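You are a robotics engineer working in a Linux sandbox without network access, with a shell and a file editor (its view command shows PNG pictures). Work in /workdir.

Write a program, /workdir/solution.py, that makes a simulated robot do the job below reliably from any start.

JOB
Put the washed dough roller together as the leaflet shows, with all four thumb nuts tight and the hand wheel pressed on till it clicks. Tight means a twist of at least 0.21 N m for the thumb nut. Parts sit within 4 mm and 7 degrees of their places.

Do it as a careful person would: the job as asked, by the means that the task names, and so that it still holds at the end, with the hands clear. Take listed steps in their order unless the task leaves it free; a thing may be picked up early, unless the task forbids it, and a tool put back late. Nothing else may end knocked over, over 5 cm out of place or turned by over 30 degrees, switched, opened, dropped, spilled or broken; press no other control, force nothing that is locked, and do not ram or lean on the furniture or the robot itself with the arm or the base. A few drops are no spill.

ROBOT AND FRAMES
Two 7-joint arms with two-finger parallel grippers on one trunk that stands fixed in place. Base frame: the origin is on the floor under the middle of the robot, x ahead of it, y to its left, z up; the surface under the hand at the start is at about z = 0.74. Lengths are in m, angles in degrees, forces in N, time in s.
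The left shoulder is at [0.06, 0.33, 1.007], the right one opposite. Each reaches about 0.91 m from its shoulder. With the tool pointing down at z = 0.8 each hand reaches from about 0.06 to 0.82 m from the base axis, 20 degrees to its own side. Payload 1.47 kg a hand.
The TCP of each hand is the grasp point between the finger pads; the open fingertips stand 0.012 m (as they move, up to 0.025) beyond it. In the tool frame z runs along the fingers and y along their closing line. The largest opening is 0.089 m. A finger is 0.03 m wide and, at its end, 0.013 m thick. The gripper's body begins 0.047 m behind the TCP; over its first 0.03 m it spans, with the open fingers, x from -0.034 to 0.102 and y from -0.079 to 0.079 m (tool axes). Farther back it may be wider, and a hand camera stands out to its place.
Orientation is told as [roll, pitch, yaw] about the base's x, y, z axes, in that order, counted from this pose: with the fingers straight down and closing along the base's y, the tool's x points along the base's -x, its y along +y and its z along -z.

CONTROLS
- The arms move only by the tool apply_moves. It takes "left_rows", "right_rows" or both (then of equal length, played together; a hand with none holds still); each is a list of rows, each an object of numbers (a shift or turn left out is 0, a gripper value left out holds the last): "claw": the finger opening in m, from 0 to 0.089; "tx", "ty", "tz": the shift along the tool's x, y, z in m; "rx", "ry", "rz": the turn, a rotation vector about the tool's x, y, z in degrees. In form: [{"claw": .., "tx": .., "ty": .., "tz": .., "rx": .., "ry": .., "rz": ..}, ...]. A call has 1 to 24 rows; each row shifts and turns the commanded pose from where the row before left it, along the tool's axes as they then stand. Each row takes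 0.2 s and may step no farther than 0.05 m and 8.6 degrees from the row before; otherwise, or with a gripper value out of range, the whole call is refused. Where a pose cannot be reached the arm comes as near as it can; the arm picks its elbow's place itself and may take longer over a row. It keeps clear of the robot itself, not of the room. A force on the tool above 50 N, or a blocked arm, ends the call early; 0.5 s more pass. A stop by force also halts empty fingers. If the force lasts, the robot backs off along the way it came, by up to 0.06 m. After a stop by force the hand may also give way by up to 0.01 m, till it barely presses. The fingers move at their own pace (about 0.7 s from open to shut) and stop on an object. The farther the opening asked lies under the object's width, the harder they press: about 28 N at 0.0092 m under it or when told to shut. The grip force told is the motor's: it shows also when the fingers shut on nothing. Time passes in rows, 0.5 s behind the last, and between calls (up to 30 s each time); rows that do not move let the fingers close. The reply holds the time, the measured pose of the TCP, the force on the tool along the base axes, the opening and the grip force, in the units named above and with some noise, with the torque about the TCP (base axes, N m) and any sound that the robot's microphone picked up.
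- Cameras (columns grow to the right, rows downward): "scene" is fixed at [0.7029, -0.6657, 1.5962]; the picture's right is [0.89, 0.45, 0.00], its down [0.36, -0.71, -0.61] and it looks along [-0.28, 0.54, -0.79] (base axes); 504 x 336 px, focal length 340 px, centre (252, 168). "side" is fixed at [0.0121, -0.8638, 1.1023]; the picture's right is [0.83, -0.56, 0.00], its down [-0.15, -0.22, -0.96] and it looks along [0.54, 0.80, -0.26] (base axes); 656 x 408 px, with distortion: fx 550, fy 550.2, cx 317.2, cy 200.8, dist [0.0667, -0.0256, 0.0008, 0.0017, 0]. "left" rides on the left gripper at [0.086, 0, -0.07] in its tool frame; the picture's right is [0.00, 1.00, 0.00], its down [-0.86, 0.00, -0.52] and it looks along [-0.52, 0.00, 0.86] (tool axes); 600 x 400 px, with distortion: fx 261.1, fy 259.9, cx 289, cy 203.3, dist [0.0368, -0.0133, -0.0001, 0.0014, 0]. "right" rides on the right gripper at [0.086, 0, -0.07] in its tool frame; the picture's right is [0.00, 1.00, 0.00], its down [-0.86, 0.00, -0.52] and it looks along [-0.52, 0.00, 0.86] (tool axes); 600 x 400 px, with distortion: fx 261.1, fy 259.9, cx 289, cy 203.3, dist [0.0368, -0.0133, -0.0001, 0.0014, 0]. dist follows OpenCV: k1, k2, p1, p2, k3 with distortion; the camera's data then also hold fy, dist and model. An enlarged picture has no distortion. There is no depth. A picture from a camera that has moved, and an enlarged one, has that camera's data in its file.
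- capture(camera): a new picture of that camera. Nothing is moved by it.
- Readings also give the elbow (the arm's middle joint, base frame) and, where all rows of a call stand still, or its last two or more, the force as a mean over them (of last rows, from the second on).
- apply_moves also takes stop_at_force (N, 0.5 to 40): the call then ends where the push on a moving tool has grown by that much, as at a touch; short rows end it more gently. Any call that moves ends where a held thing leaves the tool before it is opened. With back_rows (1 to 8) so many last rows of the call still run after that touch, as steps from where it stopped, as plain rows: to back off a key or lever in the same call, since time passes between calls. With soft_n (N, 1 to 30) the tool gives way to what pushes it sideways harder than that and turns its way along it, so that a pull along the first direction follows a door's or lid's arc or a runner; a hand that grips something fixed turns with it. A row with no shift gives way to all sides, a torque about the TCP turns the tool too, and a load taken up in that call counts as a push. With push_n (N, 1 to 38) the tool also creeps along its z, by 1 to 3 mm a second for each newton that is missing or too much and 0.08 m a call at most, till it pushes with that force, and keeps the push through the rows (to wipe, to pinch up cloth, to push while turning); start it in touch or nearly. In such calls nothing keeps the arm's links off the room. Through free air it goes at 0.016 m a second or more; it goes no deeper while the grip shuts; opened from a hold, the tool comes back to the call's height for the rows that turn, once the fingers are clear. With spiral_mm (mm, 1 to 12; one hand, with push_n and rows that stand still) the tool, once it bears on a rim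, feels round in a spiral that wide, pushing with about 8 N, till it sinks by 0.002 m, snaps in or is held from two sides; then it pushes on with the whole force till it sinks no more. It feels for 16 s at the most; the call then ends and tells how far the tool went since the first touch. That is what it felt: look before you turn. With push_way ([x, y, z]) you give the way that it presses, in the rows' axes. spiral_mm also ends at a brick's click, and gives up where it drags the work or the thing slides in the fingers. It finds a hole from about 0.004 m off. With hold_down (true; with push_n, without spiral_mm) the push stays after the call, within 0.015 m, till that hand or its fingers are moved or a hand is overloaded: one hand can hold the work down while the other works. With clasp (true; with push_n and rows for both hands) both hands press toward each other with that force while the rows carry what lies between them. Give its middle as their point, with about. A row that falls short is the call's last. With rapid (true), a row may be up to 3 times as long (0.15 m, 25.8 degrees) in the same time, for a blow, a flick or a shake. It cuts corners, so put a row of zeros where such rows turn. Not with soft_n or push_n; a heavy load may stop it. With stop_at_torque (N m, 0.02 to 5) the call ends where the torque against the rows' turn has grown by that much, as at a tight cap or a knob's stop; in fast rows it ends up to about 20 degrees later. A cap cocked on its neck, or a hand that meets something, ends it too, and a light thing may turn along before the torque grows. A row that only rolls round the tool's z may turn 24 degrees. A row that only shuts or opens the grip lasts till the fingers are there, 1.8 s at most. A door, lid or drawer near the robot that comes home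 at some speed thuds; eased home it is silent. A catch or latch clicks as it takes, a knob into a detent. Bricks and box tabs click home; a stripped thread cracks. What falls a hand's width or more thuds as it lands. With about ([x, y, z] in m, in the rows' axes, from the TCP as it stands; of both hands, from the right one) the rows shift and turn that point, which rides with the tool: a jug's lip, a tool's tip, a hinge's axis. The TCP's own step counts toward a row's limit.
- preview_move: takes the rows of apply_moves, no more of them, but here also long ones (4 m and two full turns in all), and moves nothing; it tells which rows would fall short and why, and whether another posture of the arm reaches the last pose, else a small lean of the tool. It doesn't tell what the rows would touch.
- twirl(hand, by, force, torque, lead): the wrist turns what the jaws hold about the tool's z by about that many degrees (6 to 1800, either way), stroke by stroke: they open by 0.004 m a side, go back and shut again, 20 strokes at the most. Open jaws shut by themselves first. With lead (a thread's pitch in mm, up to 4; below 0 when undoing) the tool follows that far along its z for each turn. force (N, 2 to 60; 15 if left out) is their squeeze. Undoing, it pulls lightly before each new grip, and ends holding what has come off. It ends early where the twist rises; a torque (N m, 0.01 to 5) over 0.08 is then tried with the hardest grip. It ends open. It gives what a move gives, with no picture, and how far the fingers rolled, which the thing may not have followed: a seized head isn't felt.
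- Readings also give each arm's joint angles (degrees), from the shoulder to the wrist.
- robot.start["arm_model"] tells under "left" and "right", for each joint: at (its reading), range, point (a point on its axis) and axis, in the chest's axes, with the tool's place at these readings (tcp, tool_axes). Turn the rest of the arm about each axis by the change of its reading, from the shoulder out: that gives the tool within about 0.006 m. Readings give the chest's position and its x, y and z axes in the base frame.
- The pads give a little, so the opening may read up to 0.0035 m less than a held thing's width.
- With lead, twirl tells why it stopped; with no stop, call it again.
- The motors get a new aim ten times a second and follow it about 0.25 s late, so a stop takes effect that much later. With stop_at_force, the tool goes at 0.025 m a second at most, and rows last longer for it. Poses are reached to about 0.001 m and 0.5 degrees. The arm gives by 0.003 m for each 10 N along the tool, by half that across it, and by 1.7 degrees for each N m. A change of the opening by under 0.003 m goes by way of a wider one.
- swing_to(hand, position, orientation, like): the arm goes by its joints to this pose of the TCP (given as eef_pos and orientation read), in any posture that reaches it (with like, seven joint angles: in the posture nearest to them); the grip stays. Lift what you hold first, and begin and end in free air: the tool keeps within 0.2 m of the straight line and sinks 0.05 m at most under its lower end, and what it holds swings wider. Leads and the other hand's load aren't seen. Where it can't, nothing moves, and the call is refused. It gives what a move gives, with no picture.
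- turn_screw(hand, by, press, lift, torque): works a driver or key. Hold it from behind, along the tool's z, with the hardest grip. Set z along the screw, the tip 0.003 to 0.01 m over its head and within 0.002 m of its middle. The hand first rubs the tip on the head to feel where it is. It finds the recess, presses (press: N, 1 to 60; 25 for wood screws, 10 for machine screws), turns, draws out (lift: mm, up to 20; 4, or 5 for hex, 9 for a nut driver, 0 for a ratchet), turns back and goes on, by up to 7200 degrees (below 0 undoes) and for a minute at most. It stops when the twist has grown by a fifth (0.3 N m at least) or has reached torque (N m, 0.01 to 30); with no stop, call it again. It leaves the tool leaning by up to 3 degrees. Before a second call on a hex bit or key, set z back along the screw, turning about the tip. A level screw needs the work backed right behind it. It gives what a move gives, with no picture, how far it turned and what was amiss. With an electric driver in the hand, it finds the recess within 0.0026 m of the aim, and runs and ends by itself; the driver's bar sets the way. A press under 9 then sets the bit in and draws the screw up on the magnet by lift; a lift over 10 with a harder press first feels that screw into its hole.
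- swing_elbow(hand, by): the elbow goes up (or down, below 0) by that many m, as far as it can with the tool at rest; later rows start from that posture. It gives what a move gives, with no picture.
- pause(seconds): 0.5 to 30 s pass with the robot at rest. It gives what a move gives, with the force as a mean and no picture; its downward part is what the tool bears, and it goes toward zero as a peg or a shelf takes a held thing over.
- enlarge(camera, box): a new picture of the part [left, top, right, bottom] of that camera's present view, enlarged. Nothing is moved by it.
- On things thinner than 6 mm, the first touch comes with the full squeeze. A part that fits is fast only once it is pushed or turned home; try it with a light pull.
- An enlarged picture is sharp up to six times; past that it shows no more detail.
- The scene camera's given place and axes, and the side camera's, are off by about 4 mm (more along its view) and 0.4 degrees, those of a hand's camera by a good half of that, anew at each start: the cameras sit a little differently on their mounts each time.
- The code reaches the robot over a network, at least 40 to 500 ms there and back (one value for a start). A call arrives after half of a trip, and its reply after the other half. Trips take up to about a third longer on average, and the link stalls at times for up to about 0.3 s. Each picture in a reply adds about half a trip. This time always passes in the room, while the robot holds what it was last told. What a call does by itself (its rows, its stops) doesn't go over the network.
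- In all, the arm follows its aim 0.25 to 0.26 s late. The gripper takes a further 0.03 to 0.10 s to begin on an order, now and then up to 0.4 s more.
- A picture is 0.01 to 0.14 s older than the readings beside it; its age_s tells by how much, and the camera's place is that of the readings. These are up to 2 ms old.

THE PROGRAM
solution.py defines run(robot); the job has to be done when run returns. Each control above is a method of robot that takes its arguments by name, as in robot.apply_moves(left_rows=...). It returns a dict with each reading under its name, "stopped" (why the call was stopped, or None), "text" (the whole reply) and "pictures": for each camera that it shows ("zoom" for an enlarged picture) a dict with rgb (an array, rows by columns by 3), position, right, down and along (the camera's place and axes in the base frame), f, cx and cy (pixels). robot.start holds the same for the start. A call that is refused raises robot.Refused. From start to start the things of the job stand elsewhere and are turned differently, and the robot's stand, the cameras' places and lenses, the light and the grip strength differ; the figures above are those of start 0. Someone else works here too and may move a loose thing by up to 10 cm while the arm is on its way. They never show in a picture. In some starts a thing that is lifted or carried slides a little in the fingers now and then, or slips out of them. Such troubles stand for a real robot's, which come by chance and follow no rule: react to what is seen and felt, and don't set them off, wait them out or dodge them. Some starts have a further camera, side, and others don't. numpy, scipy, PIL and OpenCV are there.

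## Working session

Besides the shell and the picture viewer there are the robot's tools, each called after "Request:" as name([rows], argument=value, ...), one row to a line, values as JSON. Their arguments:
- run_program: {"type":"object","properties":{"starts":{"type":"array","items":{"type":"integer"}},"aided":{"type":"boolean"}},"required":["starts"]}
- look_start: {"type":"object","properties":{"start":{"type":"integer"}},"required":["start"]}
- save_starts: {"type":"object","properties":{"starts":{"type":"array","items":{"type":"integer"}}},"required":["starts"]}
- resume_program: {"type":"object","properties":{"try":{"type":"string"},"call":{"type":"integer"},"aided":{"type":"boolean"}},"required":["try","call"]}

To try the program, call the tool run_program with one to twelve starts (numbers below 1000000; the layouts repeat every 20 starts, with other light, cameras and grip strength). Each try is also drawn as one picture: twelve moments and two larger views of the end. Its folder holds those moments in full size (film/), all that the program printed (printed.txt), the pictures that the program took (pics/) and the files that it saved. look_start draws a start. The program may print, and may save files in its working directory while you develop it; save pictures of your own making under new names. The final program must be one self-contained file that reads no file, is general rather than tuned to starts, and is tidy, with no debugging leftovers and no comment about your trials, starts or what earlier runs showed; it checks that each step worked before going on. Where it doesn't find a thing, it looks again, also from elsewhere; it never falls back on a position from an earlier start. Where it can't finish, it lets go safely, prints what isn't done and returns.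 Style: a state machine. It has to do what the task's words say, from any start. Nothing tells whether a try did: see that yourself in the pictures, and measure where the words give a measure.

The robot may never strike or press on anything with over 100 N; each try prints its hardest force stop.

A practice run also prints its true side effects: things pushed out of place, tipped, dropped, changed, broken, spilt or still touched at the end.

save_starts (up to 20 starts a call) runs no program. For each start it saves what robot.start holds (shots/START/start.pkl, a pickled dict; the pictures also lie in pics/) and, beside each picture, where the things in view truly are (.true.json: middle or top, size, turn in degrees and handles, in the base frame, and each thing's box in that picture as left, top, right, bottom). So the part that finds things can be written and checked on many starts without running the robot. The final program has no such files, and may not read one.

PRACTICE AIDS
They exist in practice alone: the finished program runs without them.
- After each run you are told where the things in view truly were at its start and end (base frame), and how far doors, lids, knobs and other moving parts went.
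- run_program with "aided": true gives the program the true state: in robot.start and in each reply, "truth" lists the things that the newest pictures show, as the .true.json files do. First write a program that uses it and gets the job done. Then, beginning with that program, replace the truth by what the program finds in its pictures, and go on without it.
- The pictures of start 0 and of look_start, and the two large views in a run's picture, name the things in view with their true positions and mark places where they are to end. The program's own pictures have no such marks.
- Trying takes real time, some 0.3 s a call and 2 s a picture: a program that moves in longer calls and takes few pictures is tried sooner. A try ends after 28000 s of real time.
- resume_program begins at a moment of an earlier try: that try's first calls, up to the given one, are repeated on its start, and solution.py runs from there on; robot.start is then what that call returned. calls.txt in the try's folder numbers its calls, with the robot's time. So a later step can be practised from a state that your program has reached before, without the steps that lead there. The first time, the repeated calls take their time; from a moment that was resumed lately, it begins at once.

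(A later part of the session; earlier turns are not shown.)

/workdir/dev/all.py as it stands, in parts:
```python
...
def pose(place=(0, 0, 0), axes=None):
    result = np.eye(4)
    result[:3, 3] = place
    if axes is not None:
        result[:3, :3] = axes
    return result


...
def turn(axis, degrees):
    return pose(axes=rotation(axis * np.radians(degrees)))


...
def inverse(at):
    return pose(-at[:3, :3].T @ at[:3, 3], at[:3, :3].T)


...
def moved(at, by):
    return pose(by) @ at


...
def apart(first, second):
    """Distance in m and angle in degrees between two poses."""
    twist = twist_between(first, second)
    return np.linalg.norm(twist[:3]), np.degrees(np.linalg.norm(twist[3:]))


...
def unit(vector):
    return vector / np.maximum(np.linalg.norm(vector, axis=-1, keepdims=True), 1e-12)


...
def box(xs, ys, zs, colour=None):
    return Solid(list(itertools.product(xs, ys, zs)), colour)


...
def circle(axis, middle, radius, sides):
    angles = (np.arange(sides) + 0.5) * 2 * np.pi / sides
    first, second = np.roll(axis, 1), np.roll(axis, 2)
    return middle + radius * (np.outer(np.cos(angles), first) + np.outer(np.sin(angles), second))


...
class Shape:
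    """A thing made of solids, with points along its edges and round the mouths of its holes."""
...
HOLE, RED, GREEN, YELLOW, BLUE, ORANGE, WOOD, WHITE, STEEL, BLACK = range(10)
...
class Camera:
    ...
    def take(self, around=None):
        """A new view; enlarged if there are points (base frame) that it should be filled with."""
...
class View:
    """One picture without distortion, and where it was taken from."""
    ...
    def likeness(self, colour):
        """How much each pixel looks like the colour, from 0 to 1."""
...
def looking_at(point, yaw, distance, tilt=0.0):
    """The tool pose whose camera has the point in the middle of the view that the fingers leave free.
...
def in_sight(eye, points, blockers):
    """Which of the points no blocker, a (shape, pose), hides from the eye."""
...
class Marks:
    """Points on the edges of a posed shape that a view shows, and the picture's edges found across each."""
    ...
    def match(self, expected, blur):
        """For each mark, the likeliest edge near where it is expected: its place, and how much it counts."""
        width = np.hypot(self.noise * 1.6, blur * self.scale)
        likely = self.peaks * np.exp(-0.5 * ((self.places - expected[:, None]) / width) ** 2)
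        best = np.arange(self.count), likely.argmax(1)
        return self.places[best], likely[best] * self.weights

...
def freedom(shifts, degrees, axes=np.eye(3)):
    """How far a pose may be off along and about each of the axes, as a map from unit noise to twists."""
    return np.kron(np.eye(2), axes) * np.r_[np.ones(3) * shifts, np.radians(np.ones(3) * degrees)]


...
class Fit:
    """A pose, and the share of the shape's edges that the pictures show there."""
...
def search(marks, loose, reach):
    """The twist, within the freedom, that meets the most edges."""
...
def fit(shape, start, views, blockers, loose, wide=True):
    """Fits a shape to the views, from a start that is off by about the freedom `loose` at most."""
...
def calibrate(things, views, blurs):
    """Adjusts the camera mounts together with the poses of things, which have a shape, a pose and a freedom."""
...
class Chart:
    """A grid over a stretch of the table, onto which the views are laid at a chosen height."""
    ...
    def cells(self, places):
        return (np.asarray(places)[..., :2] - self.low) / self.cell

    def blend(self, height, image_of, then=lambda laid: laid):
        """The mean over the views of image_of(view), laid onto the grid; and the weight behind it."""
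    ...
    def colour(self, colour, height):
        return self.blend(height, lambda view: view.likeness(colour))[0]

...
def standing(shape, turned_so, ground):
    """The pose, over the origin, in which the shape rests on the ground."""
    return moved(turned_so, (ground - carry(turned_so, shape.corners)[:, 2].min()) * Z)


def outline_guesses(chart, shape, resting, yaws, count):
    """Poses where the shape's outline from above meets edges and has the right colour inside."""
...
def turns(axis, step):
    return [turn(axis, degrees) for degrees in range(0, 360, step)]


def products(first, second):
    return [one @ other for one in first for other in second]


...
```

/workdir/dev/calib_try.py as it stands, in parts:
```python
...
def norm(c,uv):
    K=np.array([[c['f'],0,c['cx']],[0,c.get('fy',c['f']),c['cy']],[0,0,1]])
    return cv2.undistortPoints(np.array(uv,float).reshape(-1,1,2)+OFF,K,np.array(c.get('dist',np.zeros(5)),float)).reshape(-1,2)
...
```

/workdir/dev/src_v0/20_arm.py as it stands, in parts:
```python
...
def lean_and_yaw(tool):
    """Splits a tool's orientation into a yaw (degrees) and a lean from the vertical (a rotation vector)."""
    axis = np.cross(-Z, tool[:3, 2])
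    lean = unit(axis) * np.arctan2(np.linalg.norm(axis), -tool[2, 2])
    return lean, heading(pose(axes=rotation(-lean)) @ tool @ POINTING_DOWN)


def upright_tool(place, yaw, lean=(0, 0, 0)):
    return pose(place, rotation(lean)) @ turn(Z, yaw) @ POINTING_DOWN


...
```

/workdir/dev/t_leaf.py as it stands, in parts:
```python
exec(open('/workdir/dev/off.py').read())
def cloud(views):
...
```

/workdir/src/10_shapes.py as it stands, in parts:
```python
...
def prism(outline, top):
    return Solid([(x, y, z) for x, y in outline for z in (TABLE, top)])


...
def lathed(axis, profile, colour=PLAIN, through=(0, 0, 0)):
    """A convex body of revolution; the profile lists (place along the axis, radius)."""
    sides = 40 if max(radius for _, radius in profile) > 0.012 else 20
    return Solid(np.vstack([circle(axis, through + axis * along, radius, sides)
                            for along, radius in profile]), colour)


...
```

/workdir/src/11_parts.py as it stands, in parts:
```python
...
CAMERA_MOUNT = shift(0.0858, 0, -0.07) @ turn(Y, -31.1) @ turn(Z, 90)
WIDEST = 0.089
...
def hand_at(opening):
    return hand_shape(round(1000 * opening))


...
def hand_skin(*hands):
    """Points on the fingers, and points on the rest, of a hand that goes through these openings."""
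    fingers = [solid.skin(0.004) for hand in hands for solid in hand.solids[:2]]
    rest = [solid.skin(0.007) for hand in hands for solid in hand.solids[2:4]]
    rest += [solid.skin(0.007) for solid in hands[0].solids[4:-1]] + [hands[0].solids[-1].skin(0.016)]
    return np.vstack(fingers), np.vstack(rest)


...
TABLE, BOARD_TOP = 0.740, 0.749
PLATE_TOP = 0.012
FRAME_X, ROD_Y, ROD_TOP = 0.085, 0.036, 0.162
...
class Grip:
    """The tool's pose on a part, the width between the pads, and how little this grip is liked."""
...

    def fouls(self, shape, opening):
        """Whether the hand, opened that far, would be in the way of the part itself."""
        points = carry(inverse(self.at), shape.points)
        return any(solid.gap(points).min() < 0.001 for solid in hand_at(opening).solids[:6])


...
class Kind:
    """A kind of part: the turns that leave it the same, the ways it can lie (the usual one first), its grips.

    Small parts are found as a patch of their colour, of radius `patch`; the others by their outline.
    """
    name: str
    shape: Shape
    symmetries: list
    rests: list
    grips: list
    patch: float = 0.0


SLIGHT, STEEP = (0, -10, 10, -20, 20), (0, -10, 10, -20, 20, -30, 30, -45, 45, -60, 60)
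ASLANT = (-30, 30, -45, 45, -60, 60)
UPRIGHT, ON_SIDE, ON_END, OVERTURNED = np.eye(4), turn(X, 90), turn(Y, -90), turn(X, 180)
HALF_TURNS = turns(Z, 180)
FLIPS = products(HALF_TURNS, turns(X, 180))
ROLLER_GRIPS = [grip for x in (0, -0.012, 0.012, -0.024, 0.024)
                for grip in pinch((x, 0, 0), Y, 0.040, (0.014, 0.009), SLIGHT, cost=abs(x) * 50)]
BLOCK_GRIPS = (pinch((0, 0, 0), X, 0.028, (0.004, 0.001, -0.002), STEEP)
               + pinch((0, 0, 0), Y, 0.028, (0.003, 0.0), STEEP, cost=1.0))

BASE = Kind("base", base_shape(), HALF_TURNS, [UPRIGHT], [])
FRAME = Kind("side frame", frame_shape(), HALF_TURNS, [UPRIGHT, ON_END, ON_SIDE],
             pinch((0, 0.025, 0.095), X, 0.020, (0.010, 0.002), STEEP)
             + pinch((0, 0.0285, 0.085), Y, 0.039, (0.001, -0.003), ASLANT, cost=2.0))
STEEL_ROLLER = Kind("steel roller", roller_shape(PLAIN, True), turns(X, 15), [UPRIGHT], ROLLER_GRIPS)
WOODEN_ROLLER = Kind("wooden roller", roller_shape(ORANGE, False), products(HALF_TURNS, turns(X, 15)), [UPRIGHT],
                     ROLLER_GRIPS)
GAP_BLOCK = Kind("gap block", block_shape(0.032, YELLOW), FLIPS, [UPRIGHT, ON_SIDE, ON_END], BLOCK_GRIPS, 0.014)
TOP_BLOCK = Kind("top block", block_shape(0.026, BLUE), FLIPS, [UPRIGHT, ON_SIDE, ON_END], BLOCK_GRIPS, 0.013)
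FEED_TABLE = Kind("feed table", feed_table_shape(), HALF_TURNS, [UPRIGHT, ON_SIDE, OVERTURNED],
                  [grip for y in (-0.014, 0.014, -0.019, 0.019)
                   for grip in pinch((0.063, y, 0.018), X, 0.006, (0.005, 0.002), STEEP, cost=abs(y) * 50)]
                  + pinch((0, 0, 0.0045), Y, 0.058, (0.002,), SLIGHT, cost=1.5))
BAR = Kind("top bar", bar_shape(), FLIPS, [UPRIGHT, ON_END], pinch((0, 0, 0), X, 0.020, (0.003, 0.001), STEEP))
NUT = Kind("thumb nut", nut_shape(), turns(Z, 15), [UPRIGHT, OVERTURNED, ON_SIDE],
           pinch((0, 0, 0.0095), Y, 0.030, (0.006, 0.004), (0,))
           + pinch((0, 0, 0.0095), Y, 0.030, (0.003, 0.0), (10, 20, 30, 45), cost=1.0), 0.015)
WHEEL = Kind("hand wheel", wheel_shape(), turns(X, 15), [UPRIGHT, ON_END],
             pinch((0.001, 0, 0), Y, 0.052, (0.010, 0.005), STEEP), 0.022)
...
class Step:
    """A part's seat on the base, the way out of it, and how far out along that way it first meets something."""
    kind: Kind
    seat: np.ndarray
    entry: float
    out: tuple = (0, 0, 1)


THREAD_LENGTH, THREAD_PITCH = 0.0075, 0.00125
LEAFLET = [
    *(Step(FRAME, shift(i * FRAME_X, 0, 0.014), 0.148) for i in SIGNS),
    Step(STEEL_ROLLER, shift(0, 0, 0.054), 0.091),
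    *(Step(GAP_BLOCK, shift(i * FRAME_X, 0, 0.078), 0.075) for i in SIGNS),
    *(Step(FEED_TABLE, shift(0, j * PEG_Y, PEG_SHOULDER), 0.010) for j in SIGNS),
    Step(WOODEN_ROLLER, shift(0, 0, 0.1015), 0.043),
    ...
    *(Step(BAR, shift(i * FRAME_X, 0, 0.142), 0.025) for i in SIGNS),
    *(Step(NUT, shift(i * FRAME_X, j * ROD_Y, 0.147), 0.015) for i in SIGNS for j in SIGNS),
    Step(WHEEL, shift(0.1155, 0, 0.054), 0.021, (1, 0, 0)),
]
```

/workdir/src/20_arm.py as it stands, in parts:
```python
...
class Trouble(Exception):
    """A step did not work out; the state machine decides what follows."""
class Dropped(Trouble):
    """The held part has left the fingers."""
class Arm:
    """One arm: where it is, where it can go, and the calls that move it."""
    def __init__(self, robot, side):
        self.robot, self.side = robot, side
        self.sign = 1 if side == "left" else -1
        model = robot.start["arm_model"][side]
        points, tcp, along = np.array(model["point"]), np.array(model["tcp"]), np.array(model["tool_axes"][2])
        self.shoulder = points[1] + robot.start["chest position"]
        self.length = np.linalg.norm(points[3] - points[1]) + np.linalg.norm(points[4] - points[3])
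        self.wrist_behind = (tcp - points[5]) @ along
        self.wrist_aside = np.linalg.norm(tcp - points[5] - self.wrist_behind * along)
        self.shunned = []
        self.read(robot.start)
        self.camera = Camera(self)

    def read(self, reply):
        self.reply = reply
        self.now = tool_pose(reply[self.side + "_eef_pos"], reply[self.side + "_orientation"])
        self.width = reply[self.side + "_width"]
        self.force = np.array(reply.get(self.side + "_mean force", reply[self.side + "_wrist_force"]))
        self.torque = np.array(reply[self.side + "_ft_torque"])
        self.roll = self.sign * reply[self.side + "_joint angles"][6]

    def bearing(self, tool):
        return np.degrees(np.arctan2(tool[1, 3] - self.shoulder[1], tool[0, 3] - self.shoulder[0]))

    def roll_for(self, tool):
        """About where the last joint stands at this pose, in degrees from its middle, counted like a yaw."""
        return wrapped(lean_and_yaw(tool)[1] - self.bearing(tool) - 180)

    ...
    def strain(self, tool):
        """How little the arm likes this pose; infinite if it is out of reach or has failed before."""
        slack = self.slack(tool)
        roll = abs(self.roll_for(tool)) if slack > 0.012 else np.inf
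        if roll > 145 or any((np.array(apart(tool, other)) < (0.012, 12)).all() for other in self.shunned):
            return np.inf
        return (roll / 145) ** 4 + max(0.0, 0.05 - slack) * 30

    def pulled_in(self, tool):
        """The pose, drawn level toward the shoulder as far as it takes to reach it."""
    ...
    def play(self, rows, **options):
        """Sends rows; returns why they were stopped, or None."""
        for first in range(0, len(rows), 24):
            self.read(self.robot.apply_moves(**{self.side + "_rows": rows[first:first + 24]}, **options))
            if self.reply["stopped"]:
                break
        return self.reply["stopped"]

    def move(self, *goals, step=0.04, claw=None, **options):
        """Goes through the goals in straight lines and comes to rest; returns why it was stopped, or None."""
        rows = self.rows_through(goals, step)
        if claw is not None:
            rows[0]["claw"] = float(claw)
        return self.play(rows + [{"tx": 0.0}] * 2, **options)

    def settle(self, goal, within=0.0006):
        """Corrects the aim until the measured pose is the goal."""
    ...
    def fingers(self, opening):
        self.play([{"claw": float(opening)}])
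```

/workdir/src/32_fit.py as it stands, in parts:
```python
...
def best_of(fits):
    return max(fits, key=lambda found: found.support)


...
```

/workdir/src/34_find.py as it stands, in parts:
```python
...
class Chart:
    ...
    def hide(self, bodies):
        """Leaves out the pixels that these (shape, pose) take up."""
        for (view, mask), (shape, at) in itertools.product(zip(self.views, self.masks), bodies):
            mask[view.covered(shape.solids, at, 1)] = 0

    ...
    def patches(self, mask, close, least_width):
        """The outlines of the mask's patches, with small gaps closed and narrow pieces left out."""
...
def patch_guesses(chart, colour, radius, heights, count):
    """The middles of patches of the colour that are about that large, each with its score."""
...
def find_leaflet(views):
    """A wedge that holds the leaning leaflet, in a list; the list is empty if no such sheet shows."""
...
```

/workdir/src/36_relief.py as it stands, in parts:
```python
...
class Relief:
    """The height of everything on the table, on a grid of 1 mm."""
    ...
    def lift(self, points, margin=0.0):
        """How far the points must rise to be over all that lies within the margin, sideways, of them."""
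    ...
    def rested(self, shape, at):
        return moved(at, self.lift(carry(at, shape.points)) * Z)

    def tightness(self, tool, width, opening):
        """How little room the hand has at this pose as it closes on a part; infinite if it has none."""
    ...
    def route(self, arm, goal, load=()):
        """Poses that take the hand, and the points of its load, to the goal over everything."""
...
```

```bash
cd /workdir; python - <<'E'
def sub(path, old, new):
    s=open(path).read(); assert s.count(old)==1,(path,old,s.count(old)); open(path,'w').write(s.replace(old,new))
sub('src/11_parts.py','''    """A part's seat on the base, the way out of it, and how far out along that way it first meets something."""
    kind: Kind
    seat: np.ndarray
    entry: float
    out: tuple = (0, 0, 1)
''','''    """A part's seat on the base, and the way out of it.

    Coming in along that way, the part first meets something at `entry` and slides on easily up to `short`.
    """
    kind: Kind
    seat: np.ndarray
    entry: float
    short: float = 0.0
    out: tuple = (0, 0, 1)
''')
sub('src/11_parts.py','0.147), 0.015) for','0.147), 0.015, THREAD_LENGTH) for')
sub('src/11_parts.py','0.021, (1, 0, 0))','0.021, 0.005, (1, 0, 0))')
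sub('src/11_parts.py','''    def fouls(self''','''    @functools.lru_cache(maxsize=4096)
    def fouls(self''')
sub('src/11_parts.py','''    patch: float = 0.0

''','''    patch: float = 0.0

    @functools.cached_property
    def bulk(self):
        """The room that the part may take up while it is not known which way it faces."""
        middle, half = self.shape.middle, self.shape.half
        radius = np.linalg.norm((self.shape.corners - middle)[:, :2], axis=1).max() + 0.002
        return Shape([lathed(Z, [(-half[2], radius), (half[2] + 0.003, radius)], through=middle)])

    @functools.cached_property
    def orientations(self):
        """Two batches of orientations, unlike in looks, to start a fit from: those of rest, then all others."""
        alike = [UPRIGHT] if self is WHEEL else self.symmetries
        anyhow = [pose(axes=axes) for axes in Rotation.random(2500, random_state=0).as_matrix()]
        batches, taken = [], np.zeros((1, 16))
        for batch in (products(turns(Z, 30), self.rests), anyhow):
            batches.append([])
            for turned in batch:
                if (taken @ turned.ravel()).max() < 2 + 2 * np.cos(np.radians(26)):
                    batches[-1].append(turned)
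                    taken = np.vstack([taken, *((turned @ same).ravel() for same in alike)])
        return batches

''')
sub('src/20_arm.py','''        self.shunned = []
''','''        self.shunned, self.heard = [], ""
''')
sub('src/20_arm.py','''        self.reply = reply
''','''        self.reply = reply
        self.heard += reply.get("heard") or ""
''')
E
cat > src/40_scene.py <<'E'


# ------------------------------------------------------------------ what is where

@dataclass(eq=False)
class Thing:
    """A part on the table; until it is `exact`, only its place is known, and that roughly."""
    kind: Kind
    at: np.ndarray
    exact: bool = True

    @property
    def body(self):
        return self.kind.shape if self.exact else self.kind.bulk, self.at

    @property
    def middle(self):
        return carry(self.at, self.kind.shape.middle)

    def surroundings(self, margin):
        return carry(self.at, box(*zip(self.kind.shape.middle - self.kind.shape.half - margin,
                                       self.kind.shape.middle + self.kind.shape.half + margin)).corners)


class Scene:
    """The base, the parts fitted to it, the loose parts, and everything else that is on the table."""
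    BASE_FREEDOM = freedom((0.004, 0.004, 0.00005), (0, 0, 2.5))

    def __init__(self):
        self.base, self.fitted, self.loose = None, [], []
        self.leaflet, self.cradles, self.blanks = [], [], []
        self.front, self.ground, self.reliefs = 0.2, Relief([]), {}

    def bodies(self, without=None):
        machine = [self.base.body] if self.base else []
        machine += [(step.kind.shape, self.base.at @ step.seat) for step in self.fitted]
        return machine + [thing.body for thing in self.loose if thing is not without]

    def relief(self, without=None):
        bodies = self.bodies(without)
        key = self.ground, *(at.tobytes() for _, at in bodies)
        if key not in self.reliefs:
            self.reliefs = {key: Relief(bodies, self.ground)}
        return self.reliefs[key]

    def read(self, views, wanted):
        """Finds the base, the wanted parts (a count for each kind) and the lie of the ground in the views."""
        self.find_base(views)
        self.loose = []
        self.leaflet = find_leaflet(views) or self.leaflet
        self.front = self.find_front(views)
        hidden = [(Shape([solid]), UPRIGHT) for solid in self.leaflet]
        chart = self.chart(views, 0.003, self.bodies() + hidden, self.front - 0.04)
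        for kind in wanted:
            if not kind.patch:
                self.find_large(chart, kind, wanted[kind])
        if not self.fitted:
            lying = [freedom(0.002, (0 if thing.kind.grips is ROLLER_GRIPS else 1, 1, 2), thing.at[:3, :3])
                     for thing in self.loose]
            calibrate([self.base, *self.loose], [self.BASE_FREEDOM, *lying], views, (0.001, 0.0005, 0.0003, 0))
        chart = self.chart(views, 0.002, self.bodies() + hidden, self.front + 0.002)
        self.map_ground(chart)
        for kind in sorted(wanted, key=lambda kind: -kind.patch):
            if kind.patch:
                self.find_small(chart, kind, wanted[kind])
        self.cradles = self.cradles or [thing.body for thing in self.loose
                                        if thing.kind in (STEEL_ROLLER, WOODEN_ROLLER, BAR, WHEEL)]

    def chart(self, views, cell, known, near):
        middle = self.base.at[1, 3]
        return Chart(views, (near, middle - 0.68), (0.90, middle + 0.66), cell, known)

    def find_base(self, views):
        shape, found = BASE.shape, Fit(None)
        upper = [(step.kind.shape, step.seat) for step in self.fitted]
        if self.base:
            found = fit(shape, self.base.at, views, [(part, self.base.at @ seat) for part, seat in upper],
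                        self.BASE_FREEDOM)
        if found.support < 0.4:
            chart = Chart(views, (0.15, -0.45), (0.85, 0.55), 0.004)
            for guess in outline_guesses(chart, shape, standing(shape, UPRIGHT, TABLE), range(0, 180, 6), 3):
                found = best_of([found, fit(shape, guess, views, [(part, guess @ seat) for part, seat in upper],
                                            self.BASE_FREEDOM)])
        if found.at is None:
            raise Trouble("the base is not to be seen")
        base = Thing(BASE, found.at)
        if not self.fitted:
            calibrate([base], [self.BASE_FREEDOM], views, (0.003, 0.002, 0.0015, 0.001, 0.0005))
            found = fit(shape, base.at, views, [], self.BASE_FREEDOM, wide=False)
        if found.support < 0.25:
            raise Trouble("the base is not to be seen")
        if self.base and self.base.at[:3, 0] @ base.at[:3, 0] < 0:
            base.at = base.at @ turn(Z, 180)
        self.base = base

    def find_front(self, views):
        """The table's front edge: where the dark floor gives way to the light top."""
        middle = self.base.at[1, 3]
        chart = Chart(views, (0.12, middle - 0.35), (self.base.at[0, 3], middle + 0.35), 0.003)
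        shade, weight = chart.blend(TABLE, View.shade)
        seen = weight > 0.25
        rises = (np.diff(shade.mean(2), axis=1) * (seen[:, 1:] & seen[:, :-1])).mean(0)
        return chart.places((ndimage.gaussian_filter1d(rises, 1).argmax() + 0.5, 0))[0]

    def find_large(self, chart, kind, count):
        rolls = kind.grips is ROLLER_GRIPS
        for rest in kind.rests:
            resting = standing(kind.shape, rest, BOARD_TOP + (0.002 if kind is BAR else -0.003))
            yaws = range(0, 360 if kind is STEEL_ROLLER or rest is not UPRIGHT else 180, 6)
            fits = []
            for guess in outline_guesses(chart, kind.shape, resting, yaws, count + 3):
                axes, lever = (guess @ inverse(rest))[:3, :3], -guess[:3, :3] @ kind.shape.middle
                loose = freedom((0.005, 0.005, 0.008), (0 if rolls else 3, 3, 3), axes, lever)
                fits.append(fit(kind.shape, guess, chart.views, self.bodies(), loose))
            for found in sorted(fits, key=lambda found: -found.support):
                thing = Thing(kind, found.at)
                taken = any(np.linalg.norm(thing.middle - other.middle) < 0.03 for other in self.loose)
                if count and found.support > 0.34 and found.count > 100 and not taken:
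                    self.loose.append(thing)
                    chart.hide([thing.body])
                    count -= 1
            if not count:
                return

    def find_small(self, chart, kind, count):
        height = kind.shape.half[2]
        guesses = patch_guesses(chart, kind.shape.solids[0].colour, kind.patch,
                                [ground + 1.2 * height for ground in (TABLE, BOARD_TOP)], count + 4)

        def promise(guess):
            return guess[1] - 0.3 * sum(np.linalg.norm((guess[0] - blank)[:2]) < 0.015 for blank in self.blanks)

        for place, _ in sorted(guesses, key=promise, reverse=True)[:count]:
            at = self.ground.rested(kind.shape, pose(place - kind.shape.middle))
            self.loose.append(Thing(kind, at, exact=False))
            chart.hide([self.loose[-1].body])

    def map_ground(self, chart):
        """Maps the boards and the clutter; the room to the left of the boards is unknown and kept out of."""
        wood, weight = chart.blend(BOARD_TOP, lambda view: view.likeness(WOOD))
        boards = [cv2.boxPoints(cv2.minAreaRect(outline)) for outline in chart.patches(wood > 128, 0.07, 0.09)]
        odd = (weight > 0.25) & (wood / 255 + chart.colour(PLAIN, TABLE) + chart.colour(BLACK, TABLE) < 0.4)
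        odd = cv2.fillPoly(odd.astype(np.uint8), [board.astype(np.int32) for board in boards], 0) if boards else odd
        clutter = [prism(chart.places(cv2.approxPolyDP(cv2.convexHull(outline), 1.5, True)[:, 0]), TABLE + 0.055)
                   for outline in chart.patches(odd, 0.02, 0.05)]
        boards = [prism(chart.places(board), BOARD_TOP) for board in boards]
        left = max([self.base.at[1, 3] + 0.40] + [board.corners[:, 1].max() for board in boards]) + 0.16
        beyond = box((0, 1.1), (left, left + 0.3), (TABLE, TABLE + 0.6))
        self.ground = Relief([(Shape([*boards, *clutter, *self.leaflet, beyond]), UPRIGHT)])
        chart.hide([(Shape([solid]), UPRIGHT) for solid in clutter])

    def orient(self, thing, views):
        """Finds out from close views how a small part lies."""
        shape, blockers, found = thing.kind.shape, self.bodies(thing), Fit(thing.at)
        ground = self.relief(thing)
        for batch, degrees in zip(thing.kind.orientations, ((8, 8, 13), 15)):
            rough = []
            for turned in batch:
                start = moved(turned, thing.middle - carry(turned, shape.middle))
                start = moved(start, np.clip(ground.lift(carry(start, shape.points)), -0.006, 0.006) * Z)
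                loose = freedom(0.0045, degrees, lever=-turned[:3, :3] @ shape.middle)
                rough.append(search(shape, start, views, [], loose, most=110, draws=600))
            for start in sorted(rough, key=lambda each: -each.support)[:6]:
                loose = freedom(0.0015, 6, lever=-start.at[:3, :3] @ shape.middle)
                found = best_of([found, fit(shape, start.at, views, blockers, loose)])
            if found.support > 0.55:
                break
        return found

    def clearings(self, arms, radius):
        """The flattest open places: one for each arm and one for both."""
        relief, stride = Relief(self.cradles, self.relief()), 5
        heights = relief.heights[::stride, ::stride] * relief.UNIT + TABLE
        places = relief.LOW + np.dstack(np.mgrid[:heights.shape[0], :heights.shape[1]][::-1]) * stride * relief.CELL
        room = sum(ndimage.distance_transform_edt((np.abs(heights - level) < 0.001) & (places[..., 0] > self.front))
                   for level in (TABLE, BOARD_TOP)) * stride * relief.CELL
        awkward = [np.maximum(np.abs(np.linalg.norm(places - arm.shoulder[:2], axis=2) - 0.45) - 0.12, 0) for arm in arms]
        far = np.linalg.norm(places - self.base.at[:2, 3], axis=2)
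        scores = np.minimum(room, radius + 0.015) + 0.3 * np.minimum(room, radius + 0.05) - 0.03 * far
        return [places.reshape(-1, 2)[np.argmax(scores - 0.4 * cost)] for cost in (sum(awkward), *awkward)]
E
cat > src/45_plan.py <<'E'


# ------------------------------------------------------------------ planning

PICK_ROOM, RELEASE_ROOM = (0.018, 0.011, 0.006), (0.009, 0.005)


@dataclass(eq=False)
class Spot:
    """A pose that a part is taken from or brought to, and where, from there, it waits on the way."""
    at: np.ndarray
    waiting: np.ndarray
    step: Step = None


@dataclass
class Stance:
    """How a hand stands at a spot, and how far its fingers open there."""
    cost: float = np.inf
    tool: np.ndarray = None
    opening: float = 0.0


@dataclass
class Plan:
    cost: float = np.inf
    arm: Arm = None
    grip: Grip = None
    pick: Stance = None
    goal: Spot = None


def on_table(at):
    return Spot(at, 0.055 * Z)


def seat_of(step, base):
    """The step's spot; the part waits before its entry, and higher than the rods."""
    waiting = (step.entry + 0.008) * np.array(step.out, float)
    waiting[2] = ROD_TOP + 0.014 - carry(step.seat, step.kind.shape.corners)[:, 2].min()
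    return Spot(base.at @ step.seat, base.at[:3, :3] @ waiting, step)


class Planner:
    """Chooses arm, grip and stances for one part."""

    def __init__(self, arms, scene, part):
        self.arms, self.scene, self.kind = arms, scene, part.kind
        self.relief, self.stances = scene.relief(part), {}

    def stance(self, arm, spot, grip, rooms):
        key = arm, spot, grip, rooms
        if key not in self.stances:
            options, best = [], Stance()
            for same in self.kind.symmetries:
                tool = spot.at @ same @ grip.at
                if tool[2, 2] < -0.47:
                    lean = np.degrees(np.arccos(min(-tool[2, 2], 1)))
                    options.append((lean / 40 + max(arm.strain(tool), arm.strain(moved(tool, spot.waiting))), tool))
            for (cost, tool), (rank, room) in itertools.product(sorted(options, key=lambda o: o[0]), enumerate(rooms)):
                cost, opening = cost + 0.4 * rank, grip.width + room
                if cost < best.cost and not grip.fouls(self.kind.shape, opening):
                    cost += self.relief.tightness(tool, grip.width, opening)
                    best = Stance(cost, tool, opening) if cost < best.cost else best
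            self.stances[key] = best
        return self.stances[key]

    def direct(self, origin, goals, most=np.inf):
        """The best way to bring the part to one of the goals in one grip."""
        best = Plan(most)
        for grip, arm in itertools.product(sorted(self.kind.grips, key=lambda grip: grip.cost), self.arms):
            if grip.cost >= best.cost:
                break
            pick = self.stance(arm, origin, grip, PICK_ROOM)
            for goal in goals if grip.cost + pick.cost < best.cost else ():
                cost = grip.cost + pick.cost + self.stance(arm, goal, grip, RELEASE_ROOM).cost
                best = Plan(cost, arm, grip, pick, goal) if cost < best.cost else best
        return best if best.arm else Plan()

    def lay_bys(self):
        """Spots on open ground where the part can be set down."""
        shape, spots = self.kind.shape, []
        for place in self.scene.clearings(self.arms, np.linalg.norm(shape.half)):
            for turned in products(turns(Z, 45), self.kind.rests):
                at = self.relief.rested(shape, moved(turned, np.r_[place, TABLE] - carry(turned, shape.middle)))
                points = carry(at, shape.points)
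                level = abs(points[:, 2].min() - TABLE - self.relief.lift(np.r_[place, TABLE][None])) < 0.001
                new = all(max(apart(at @ same, spot.at)) > 0.05 for spot in spots[-24:] for same in self.kind.symmetries)
                if level and new and self.relief.lift(points, 0.009) < 0.001 and points[:, 0].min() > self.scene.front:
                    spots.append(on_table(at))
        return spots

    def plan(self, origin, goals):
        """Straight to a goal if that goes well enough; else by way of a lay-by, to change the grip or the hand."""
        best = self.direct(origin, goals)
        if best.cost > 9:
            total = best.cost - 3
            for spot in self.lay_bys():
                onward = self.direct(spot, goals, total)
                first = self.direct(origin, [spot], total - onward.cost) if onward.arm else Plan()
                if first.arm:
                    best, total = first, first.cost + onward.cost
        return best


def vantages(arm, thing, scene, count, avoid=()):
    """Tool poses from which the hand camera has a good look at the thing, each from another side."""
    relief, blockers = scene.relief(), scene.bodies(thing)
    probes = carry(thing.at, thing.kind.shape.points[::len(thing.kind.shape.points) // 30])
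    hand = hand_skin(hand_at(arm.width))[1][::4]
    options = []
    for off, ahead, aside in itertools.product(range(-120, 121, 40), (25, 6), (-26, -13, 0, 13, 26)):
        tool = looking_at(thing.middle, arm.bearing(thing.at) + 180 + off, 0.29, 0, ahead, aside)
        if arm.strain(tool) < np.inf and relief.lift(carry(tool, hand), 0.02) < -0.02:
            eye = carry(tool, CAMERA_MOUNT[:3, 3])
            way = unit(thing.middle - eye)
            hidden = 1 - in_sight(eye, probes, blockers).mean()
            options.append((4 * hidden + 3 * (1 + way[2]) + 0.3 * arm.strain(tool), tool, way))
    chosen, ways, last = [], [unit(thing.middle - view.eye[:3, 3]) for view in avoid], arm.now
    for _ in range(count if options else 0):
        def cost(option):
            angle = min([np.degrees(np.arccos(min(option[2] @ other, 1))) for other in ways] + [32])
            trip = np.linalg.norm(option[1][:3, 3] - last[:3, 3]) + abs(arm.roll_for(option[1]) - arm.roll_for(last)) / 250
            return option[0] + trip - angle / 12
        _, last, way = min(options, key=cost)
        chosen.append(last)
        ways.append(way)
    return chosen
E
cat > src/50_job.py <<'E'


# ------------------------------------------------------------------ the job

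class State(enum.Enum):
    """Each state is carried out by the method of Assembly that bears its name."""
    SURVEY = "find the base and the parts"
    CHOOSE = "choose the next part and look at it closely"
    PLAN = "choose the hand, the grip and the seat"
    PICK = "take the part"
    CARRY = "bring it before its seat"
    INSERT = "slide it in"
    TIGHTEN = "run a nut down and tighten it"
    PRESS = "press the wheel on"
    RELEASE = "let go"
    CHECK = "see that the part sits right"
    SET_DOWN = "put the part on the table"
    RECOVER = "get clear after trouble"
    FINISH = "take the hands away"
    END = "return"


# Rounds of survey views for the left arm: the point looked at (x, and y from the base), yaw, tilt.
# The right arm's are their mirror images.
SURVEYS = [
    [((0.50, 0.32), 90, -10), ((0.52, 0.28), 190, -10), ((0.50, 0.0), 270, 0), ((0.47, 0.0), 150, 5), ((0.58, 0.0), 30, 15)],
    [((0.62, 0.36), 80, 8), ((0.42, 0.38), 150, -8), ((0.40, 0.12), 240, -5), ((0.56, 0.02), 200, -5), ((0.66, 0.14), 50, 12)],
    [((0.44, 0.44), 100, 0), ((0.64, 0.30), 200, -12), ((0.62, 0.18), 285, 10), ((0.42, -0.05), 220, 5), ((0.48, 0.12), 60, -5)],
]
PROBES = [(0, 0), (0, 0), (1, 0), (-1, 0), (0, 1), (0, -1), (1.4, 1.4), (-1.4, -1.4), (1.4, -1.4), (-1.4, 1.4)]
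MOST_TROUBLES = 8
NUT_TORQUE, MOST_WHEEL_PUSH = 0.30, 19


class Assembly:
    """The state machine that works through the leaflet."""

    def __init__(self, robot):
        self.robot, self.scene = robot, Scene()
        self.arms = [Arm(robot, side) for side in ("left", "right")]
        self.arm, self.todo = self.arms[0], list(LEAFLET)
        self.part = self.plan_made = self.grip = self.goal = self.aim = None
        self.close_views, self.surveys, self.troubles = [], 0, 0

    def run(self):
        state = State.SURVEY
        while state is not State.END:
            try:
                state = getattr(self, state.name.lower())()
            except (Trouble, self.robot.Refused) as trouble:
                print(f"Trouble in trying to {state.value}: {trouble}")
                state = self.after_trouble(state, trouble)
        for name, count in collections.Counter(step.kind.name for step in self.todo).items():
            print(f"Not done: {count} x {name}")
        if not self.todo:
            print("The dough roller is put together.")

    def after_trouble(self, state, trouble):
        self.troubles += 1
        if state is State.FINISH or self.troubles > MOST_TROUBLES + 3:
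            return State.END
        if isinstance(trouble, Dropped):
            self.grip = None
            if state in (State.INSERT, State.PRESS):
                return State.RELEASE
        return State.SET_DOWN if self.grip and state is not State.SET_DOWN else State.RECOVER

    # -------------------------------------------------------------- moves and looks that the states share

    def home(self, arm):
        middle = self.scene.base.at[1, 3] if self.scene.base else 0.0
        return upright_tool((0.25, min(middle + 0.42, 0.5) if arm.sign > 0 else -0.5, 1.08), 100 * arm.sign)

    def travel(self, arm, goal, claw=None):
        """Takes the hand to the goal over everything, with the other hand out of the way."""
        for other in self.arms:
            if other is not arm and apart(other.now, self.home(other))[0] > 0.12:
                other.move(*self.scene.relief().route(other, self.home(other)))
        self.arm = arm
        load = carry(inverse(self.grip.at), self.part.kind.shape.points) if self.grip else ()
        stopped = arm.move(*self.scene.relief().route(arm, goal, load), claw=claw)
        self.check_hold()
        if stopped or (np.array(apart(arm.now, goal)) > (0.012, 5)).any():
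            arm.shunned.append(goal)
            raise Trouble(f"the {arm.side} hand did not get there ({stopped or 'out of reach'})")

    def check_hold(self):
        if self.grip and self.arm.width < self.grip.width - 0.0045:
            raise Dropped(f"the {self.part.kind.name} has left the fingers")

    def look_at(self, thing, count, avoid=()):
        """Close views of a thing, by the hand at work unless the other one is much nearer."""
        views = []
        for arm in sorted(self.arms, key=lambda arm: np.linalg.norm(thing.middle - arm.shoulder) - 0.15 * (arm is self.arm)):
            for tool in vantages(arm, thing, self.scene, count - len(views), [*avoid, *views]):
                self.travel(arm, tool)
                views.append(arm.camera.take(thing.surroundings(0.025)))
        if not views:
            raise Trouble(f"there is no good look at the {thing.kind.name}")
        return views

    def out(self):
        return self.scene.base.at[:3, :3] @ self.goal.step.out if self.goal.step else Z

    def short_of(self, tool):
        return (self.arm.now[:3, 3] - tool[:3, 3]) @ self.out()

    # -------------------------------------------------------------- finding

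    def survey(self):
        views = [] if self.surveys else [arm.camera.first for arm in self.arms]
        middle = self.scene.base.at[1, 3] if self.scene.base else red_middle([arm.camera.first for arm in self.arms])
        outlooks, self.surveys = SURVEYS[self.surveys % len(SURVEYS)], self.surveys + 1
        for arm in sorted(self.arms, key=lambda arm: arm is not self.arm):
            for (x, y), yaw, tilt in outlooks:
                tool = arm.pulled_in(looking_at(np.array([x, middle + arm.sign * y, TABLE]), arm.sign * yaw, 0.40, tilt))
                if arm.strain(tool) < np.inf:
                    self.travel(arm, tool, claw=WIDEST)
                    views.append(arm.camera.take())
        self.scene.read(views, collections.Counter(step.kind for step in self.todo))
        if not self.scene.fitted:
            self.choose_wheel_side()
        return State.CHOOSE

    def choose_wheel_side(self):
        """The base is the same both ways round: the wheel goes to the end where it is easier to press on."""
        scene, costs = self.scene, []
        wheels = [thing for thing in scene.loose if thing.kind is WHEEL] or [scene.base]
        nearest = min(self.arms, key=lambda arm: np.linalg.norm(wheels[0].middle - arm.shoulder))
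        scene.fitted = LEAFLET[:-1]
        planner = Planner(self.arms, scene, Thing(WHEEL, UPRIGHT))
        scene.fitted = []
        for same in BASE.symmetries:
            seat = seat_of(LEAFLET[-1], Thing(BASE, scene.base.at @ same))
            costs.append(min(grip.cost + planner.stance(arm, seat, grip, RELEASE_ROOM).cost + 5 * (arm is not nearest)
                             for grip in WHEEL.grips for arm in self.arms))
        scene.base.at = scene.base.at @ BASE.symmetries[np.argmin(costs)]

    def choose(self):
        if not self.todo:
            return State.FINISH
        kind = self.todo[0].kind
        parts = [thing for thing in self.scene.loose if thing.kind is kind]
        if not parts:
            raise Trouble(f"no {kind.name} is to be seen")
        self.part, self.close_views = parts[0], []
        if kind.patch:
            self.close_views = self.look_at(self.part, 2)
            found = self.scene.orient(self.part, self.close_views)
            if found.support < 0.3:
                self.scene.blanks.append(self.part.middle)
                raise Trouble(f"the {kind.name} is not where it was seen")
            self.part.at, self.part.exact = found.at, True
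        return State.PLAN

    def plan(self):
        seats = [seat_of(step, self.scene.base) for step in self.todo if step.kind is self.part.kind]
        for _ in range(6):
            planner = Planner(self.arms, self.scene, self.part)
            plan = planner.plan(on_table(self.part.at), seats)
            if not plan.arm:
                break
            self.plan_made, self.goal = plan, plan.goal
            return State.PICK
        self.scene.loose.sort(key=lambda thing: thing is self.part)
        raise Trouble(f"there is no way to bring the {self.part.kind.name} to its seat")

    # -------------------------------------------------------------- handling

    def pick(self):
        plan, part, scene = self.plan_made, self.part, self.scene
        arm, grip, shape = plan.arm, plan.grip, part.kind.shape
        back = unit(Z - plan.pick.tool[2, 1] * plan.pick.tool[:3, 1])
        self.travel(arm, moved(plan.pick.tool, 0.055 * back), claw=plan.pick.opening)
        view, others, lever = arm.camera.take(), scene.bodies(part), part.at[:3, 3] - part.middle
        loose = freedom(0.0012, 3, lever=lever) if self.close_views else freedom((0.002, 0.002, 0.0005), (0.3, 0.3, 1.5), lever=lever)
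        found = fit(shape, part.at, [view, *self.close_views], others, loose)
        if fit(shape, found.at, [view], others, 0.4 * loose, wide=False).support < 0.2:
            raise Trouble(f"the {part.kind.name} is no longer there")
        tool, part.at = found.at @ inverse(part.at) @ plan.pick.tool, found.at
        stopped = arm.move(moved(tool, 0.05 * back), moved(tool, 0.008 * back), step=0.01, stop_at_force=5)
        stopped = stopped or arm.move(tool, step=0.0025, stop_at_force=5)
        if stopped and apart(arm.now, tool)[0] > 0.005:
            arm.shunned.append(tool)
            raise Trouble(f"the fingers met something on their way to the {part.kind.name}")
        if not stopped:
            arm.settle(tool, 0.0008)
        off = (inverse(tool) @ arm.now)[:3, 3] * (1, 0, 1)
        arm.fingers(0)
        if abs(arm.width - grip.width) > 0.004:
            arm.fingers(plan.pick.opening)
            raise Trouble(f"the fingers did not close on the {part.kind.name} as they should")
        self.grip = Grip(inverse(part.at) @ tool @ pose(off), grip.width)
        scene.loose.remove(part)
        arm.move(moved(arm.now, 0.025 * Z), step=0.007)
        self.check_hold()
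        return State.CARRY if self.goal.step else State.SET_DOWN

    def take_aim(self):
        """Works out how the hand must stand at the goal, with the part as it now lies in the fingers."""
        if self.goal.step:
            self.goal = seat_of(self.goal.step, self.scene.base)
        self.aim = Planner(self.arms, self.scene, self.part).stance(self.arm, self.goal, self.grip, RELEASE_ROOM)
        if self.aim.tool is None:
            raise Trouble(f"the {self.part.kind.name} cannot be brought home in this grip")

    def measure(self):
        """One look shows how the part lies in the fingers and where the base is."""
        view, shape = self.arm.camera.take(), self.part.kind.shape
        start = view.tool @ inverse(self.grip.at)
        axes, lever = view.tool[:3, :3], start[:3, 3] - carry(view.tool, 0.015 * Z)
        steady = fit(shape, start, [view], [], freedom((0.0008, 0.0002, 0.0008), (0.2, 1, 0.2), axes, lever), wide=False)
        slid = fit(shape, start, [view], [], freedom((0.007, 0.0003, 0.007), (0.5, 10, 0.5), axes, lever))
        held = slid if slid.support > steady.support + 0.06 else steady
        if held.support < 0.15:
            raise Trouble(f"it is not clear how the {self.part.kind.name} lies in the fingers")
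        self.grip = Grip(inverse(held.at) @ view.tool, self.grip.width)
        base = self.scene.base
        found = fit(BASE.shape, base.at, [view], self.scene.bodies()[1:] + [(shape, held.at)],
                    freedom((0.001, 0.001, 0.0001), (0, 0, 0.4)))
        if found.count > 30 and found.support < 0.15:
            raise Trouble("the base is no longer where it was")
        base.at = found.at

    def carry(self):
        self.take_aim()
        for _ in range(3):
            self.travel(self.arm, moved(self.aim.tool, self.goal.waiting))
            self.measure()
            self.take_aim()
            if (np.array(apart(self.arm.now, moved(self.aim.tool, self.goal.waiting))) < (0.006, 4)).all():
                return State.INSERT
        raise Trouble(f"the {self.part.kind.name} keeps shifting in the fingers")

    def push(self, seat, force):
        """Moves in toward the seat till the force grows by that much; slowly where a touch is to be expected."""
        step, depths = self.goal.step, [self.short_of(seat)]
        end = step.short - 0.004 * step.out[2]
        while depths[-1] > end:
            near = min(abs(depths[-1] - step.entry), abs(depths[-1] - step.short)) < 0.012
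            depths.append(max(depths[-1] - (0.002 if near else 0.008), end))
        self.arm.move(*(moved(seat, depth * self.out()) for depth in depths[1:] or [end]), stop_at_force=force)
        self.check_hold()

    def insert(self):
        arm, step, out = self.arm, self.goal.step, self.out()
        across = self.scene.base.at[:3, 1]
        for first, second in PROBES:
            seat = moved(self.aim.tool, 0.0018 * (first * across + second * np.cross(out, across)))
            mouth = moved(seat, (step.entry + 0.004) * out)
            stopped = arm.move(moved(seat, self.goal.waiting) if self.short_of(mouth) > 0.02 else mouth, mouth,
                               step=0.01, stop_at_force=5)
            self.check_hold()
            if stopped:
                raise Trouble(f"the {step.kind.name} met something on the way to its seat")
            arm.settle(mouth)
            self.push(seat, 5)
            if self.short_of(seat) < max(step.entry - 0.008, step.short + 0.003) and self.work_in(seat):
                return {NUT: State.TIGHTEN, WHEEL: State.PRESS}.get(step.kind, State.RELEASE)
            arm.move(moved(seat, (step.entry + 0.01) * out), step=0.008)
            self.check_hold()
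            self.measure()
            self.take_aim()
        raise Trouble(f"the {step.kind.name} does not go in")

    def work_in(self, seat):
        """Eases a part that has begun to go in but binds, giving way to what pushes it sideways."""
        arm, out = self.arm, self.out()
        for force in (7, 10, 13, 16):
            if self.short_of(seat) < self.goal.step.short + 0.0025:
                return True
            sideways = arm.force - (arm.force @ out) * out
            seat = moved(seat, np.clip(0.0003 * sideways, -0.001, 0.001))
            arm.move(moved(seat, (self.short_of(seat) + 0.003) * out))
            self.push(seat, force)
        return self.short_of(seat) < self.goal.step.short + 0.0025

    def tighten(self):
        arm, seat = self.arm, self.goal.at
        down = (seat @ NUT.grips[0].at)[:3, 3]
        left = THREAD_LENGTH

        def centred(arm, height):
            return upright_tool(down + height * Z, lean_and_yaw(arm.now)[1])

        if not self.grip or (np.array(apart(arm.now, centred(arm, left))) > (0.0025, 2.5)).any():
            self.let_go()
            arm = min(self.arms, key=lambda arm: np.linalg.norm(down - arm.shoulder) - 0.1 * (arm is self.arm))
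            start = upright_tool(down + left * Z, arm.bearing(seat) + 180 + 130)
            self.travel(arm, moved(start, 0.03 * Z), claw=0.044)
            if arm.move(start, step=0.01, stop_at_force=5):
                raise Trouble("the fingers met something on their way to the nut")
        self.grip = None
        for _ in range(12):
            degrees = max(arm.roll + 150, 10)
            count = int(degrees / 24) + 1
            sink = min(THREAD_PITCH * degrees / 360, left)
            stopped = arm.play([{"claw": 0.025}] + [{"rz": degrees / count, "tz": sink / count}] * count, stop_at_torque=0.12)
            if arm.width < 0.026:
                raise Trouble("the nut is not on its rod")
            if stopped:
                break
            left -= sink
            degrees = 150 - arm.roll
            count = int(degrees / 24) + 1
            arm.play([{"claw": 0.038}] + [{"rz": -degrees / count}] * count)
            arm.settle(centred(arm, left), 0.0008)
        for _ in range(3):
            arm.read(self.robot.twirl(hand=arm.side, by=360, force=15, torque=NUT_TORQUE, lead=1000 * THREAD_PITCH))
            if "torque" in (arm.reply["stopped"] or ""):
                return State.RELEASE
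        raise Trouble("the nut does not get tight")

    def press(self):
        arm, out = self.arm, self.out()
        arm.heard, free = "", arm.force
        while not arm.heard and self.short_of(self.aim.tool) > -0.006 and (arm.force - free) @ out < MOST_WHEEL_PUSH:
            arm.play([dict(zip(("tx", "ty", "tz"), (-0.001 * out @ arm.now[:3, :3]).tolist()))] + [{"tx": 0.0}] * 2)
            self.check_hold()
        if not arm.heard:
            arm.move(moved(arm.now, (self.goal.step.entry + 0.01) * out), step=0.004)
            raise Trouble("the wheel did not click")
        return State.RELEASE

    def let_go(self):
        """Opens the fingers just enough, and lifts the hand off."""
        arm, self.grip = self.arm, None
        if arm.width < self.aim.opening - 0.002:
            arm.fingers(self.aim.opening)
        height = max(self.aim.tool[2, 3] + self.goal.waiting[2] - 0.01, arm.now[2, 3] + 0.03)
        arm.move(moved(arm.now, 0.012 * Z), step=0.004)
        arm.move(moved(arm.now, (height - arm.now[2, 3]) * Z), step=0.03)

    def release(self):
        self.let_go()
        return State.CHECK

    def check(self):
        step, scene = self.goal.step, self.scene
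        thing, views = Thing(step.kind, scene.base.at @ step.seat), []
        scene.loose.append(thing)
        try:
            for _ in range(2):
                views += self.look_at(thing, 2, views)
                found = fit(step.kind.shape, thing.at, views, scene.bodies(thing),
                            freedom((0.0015, 0.0015, 0.003), 2, thing.at[:3, :3], thing.at[:3, 3] - thing.middle))
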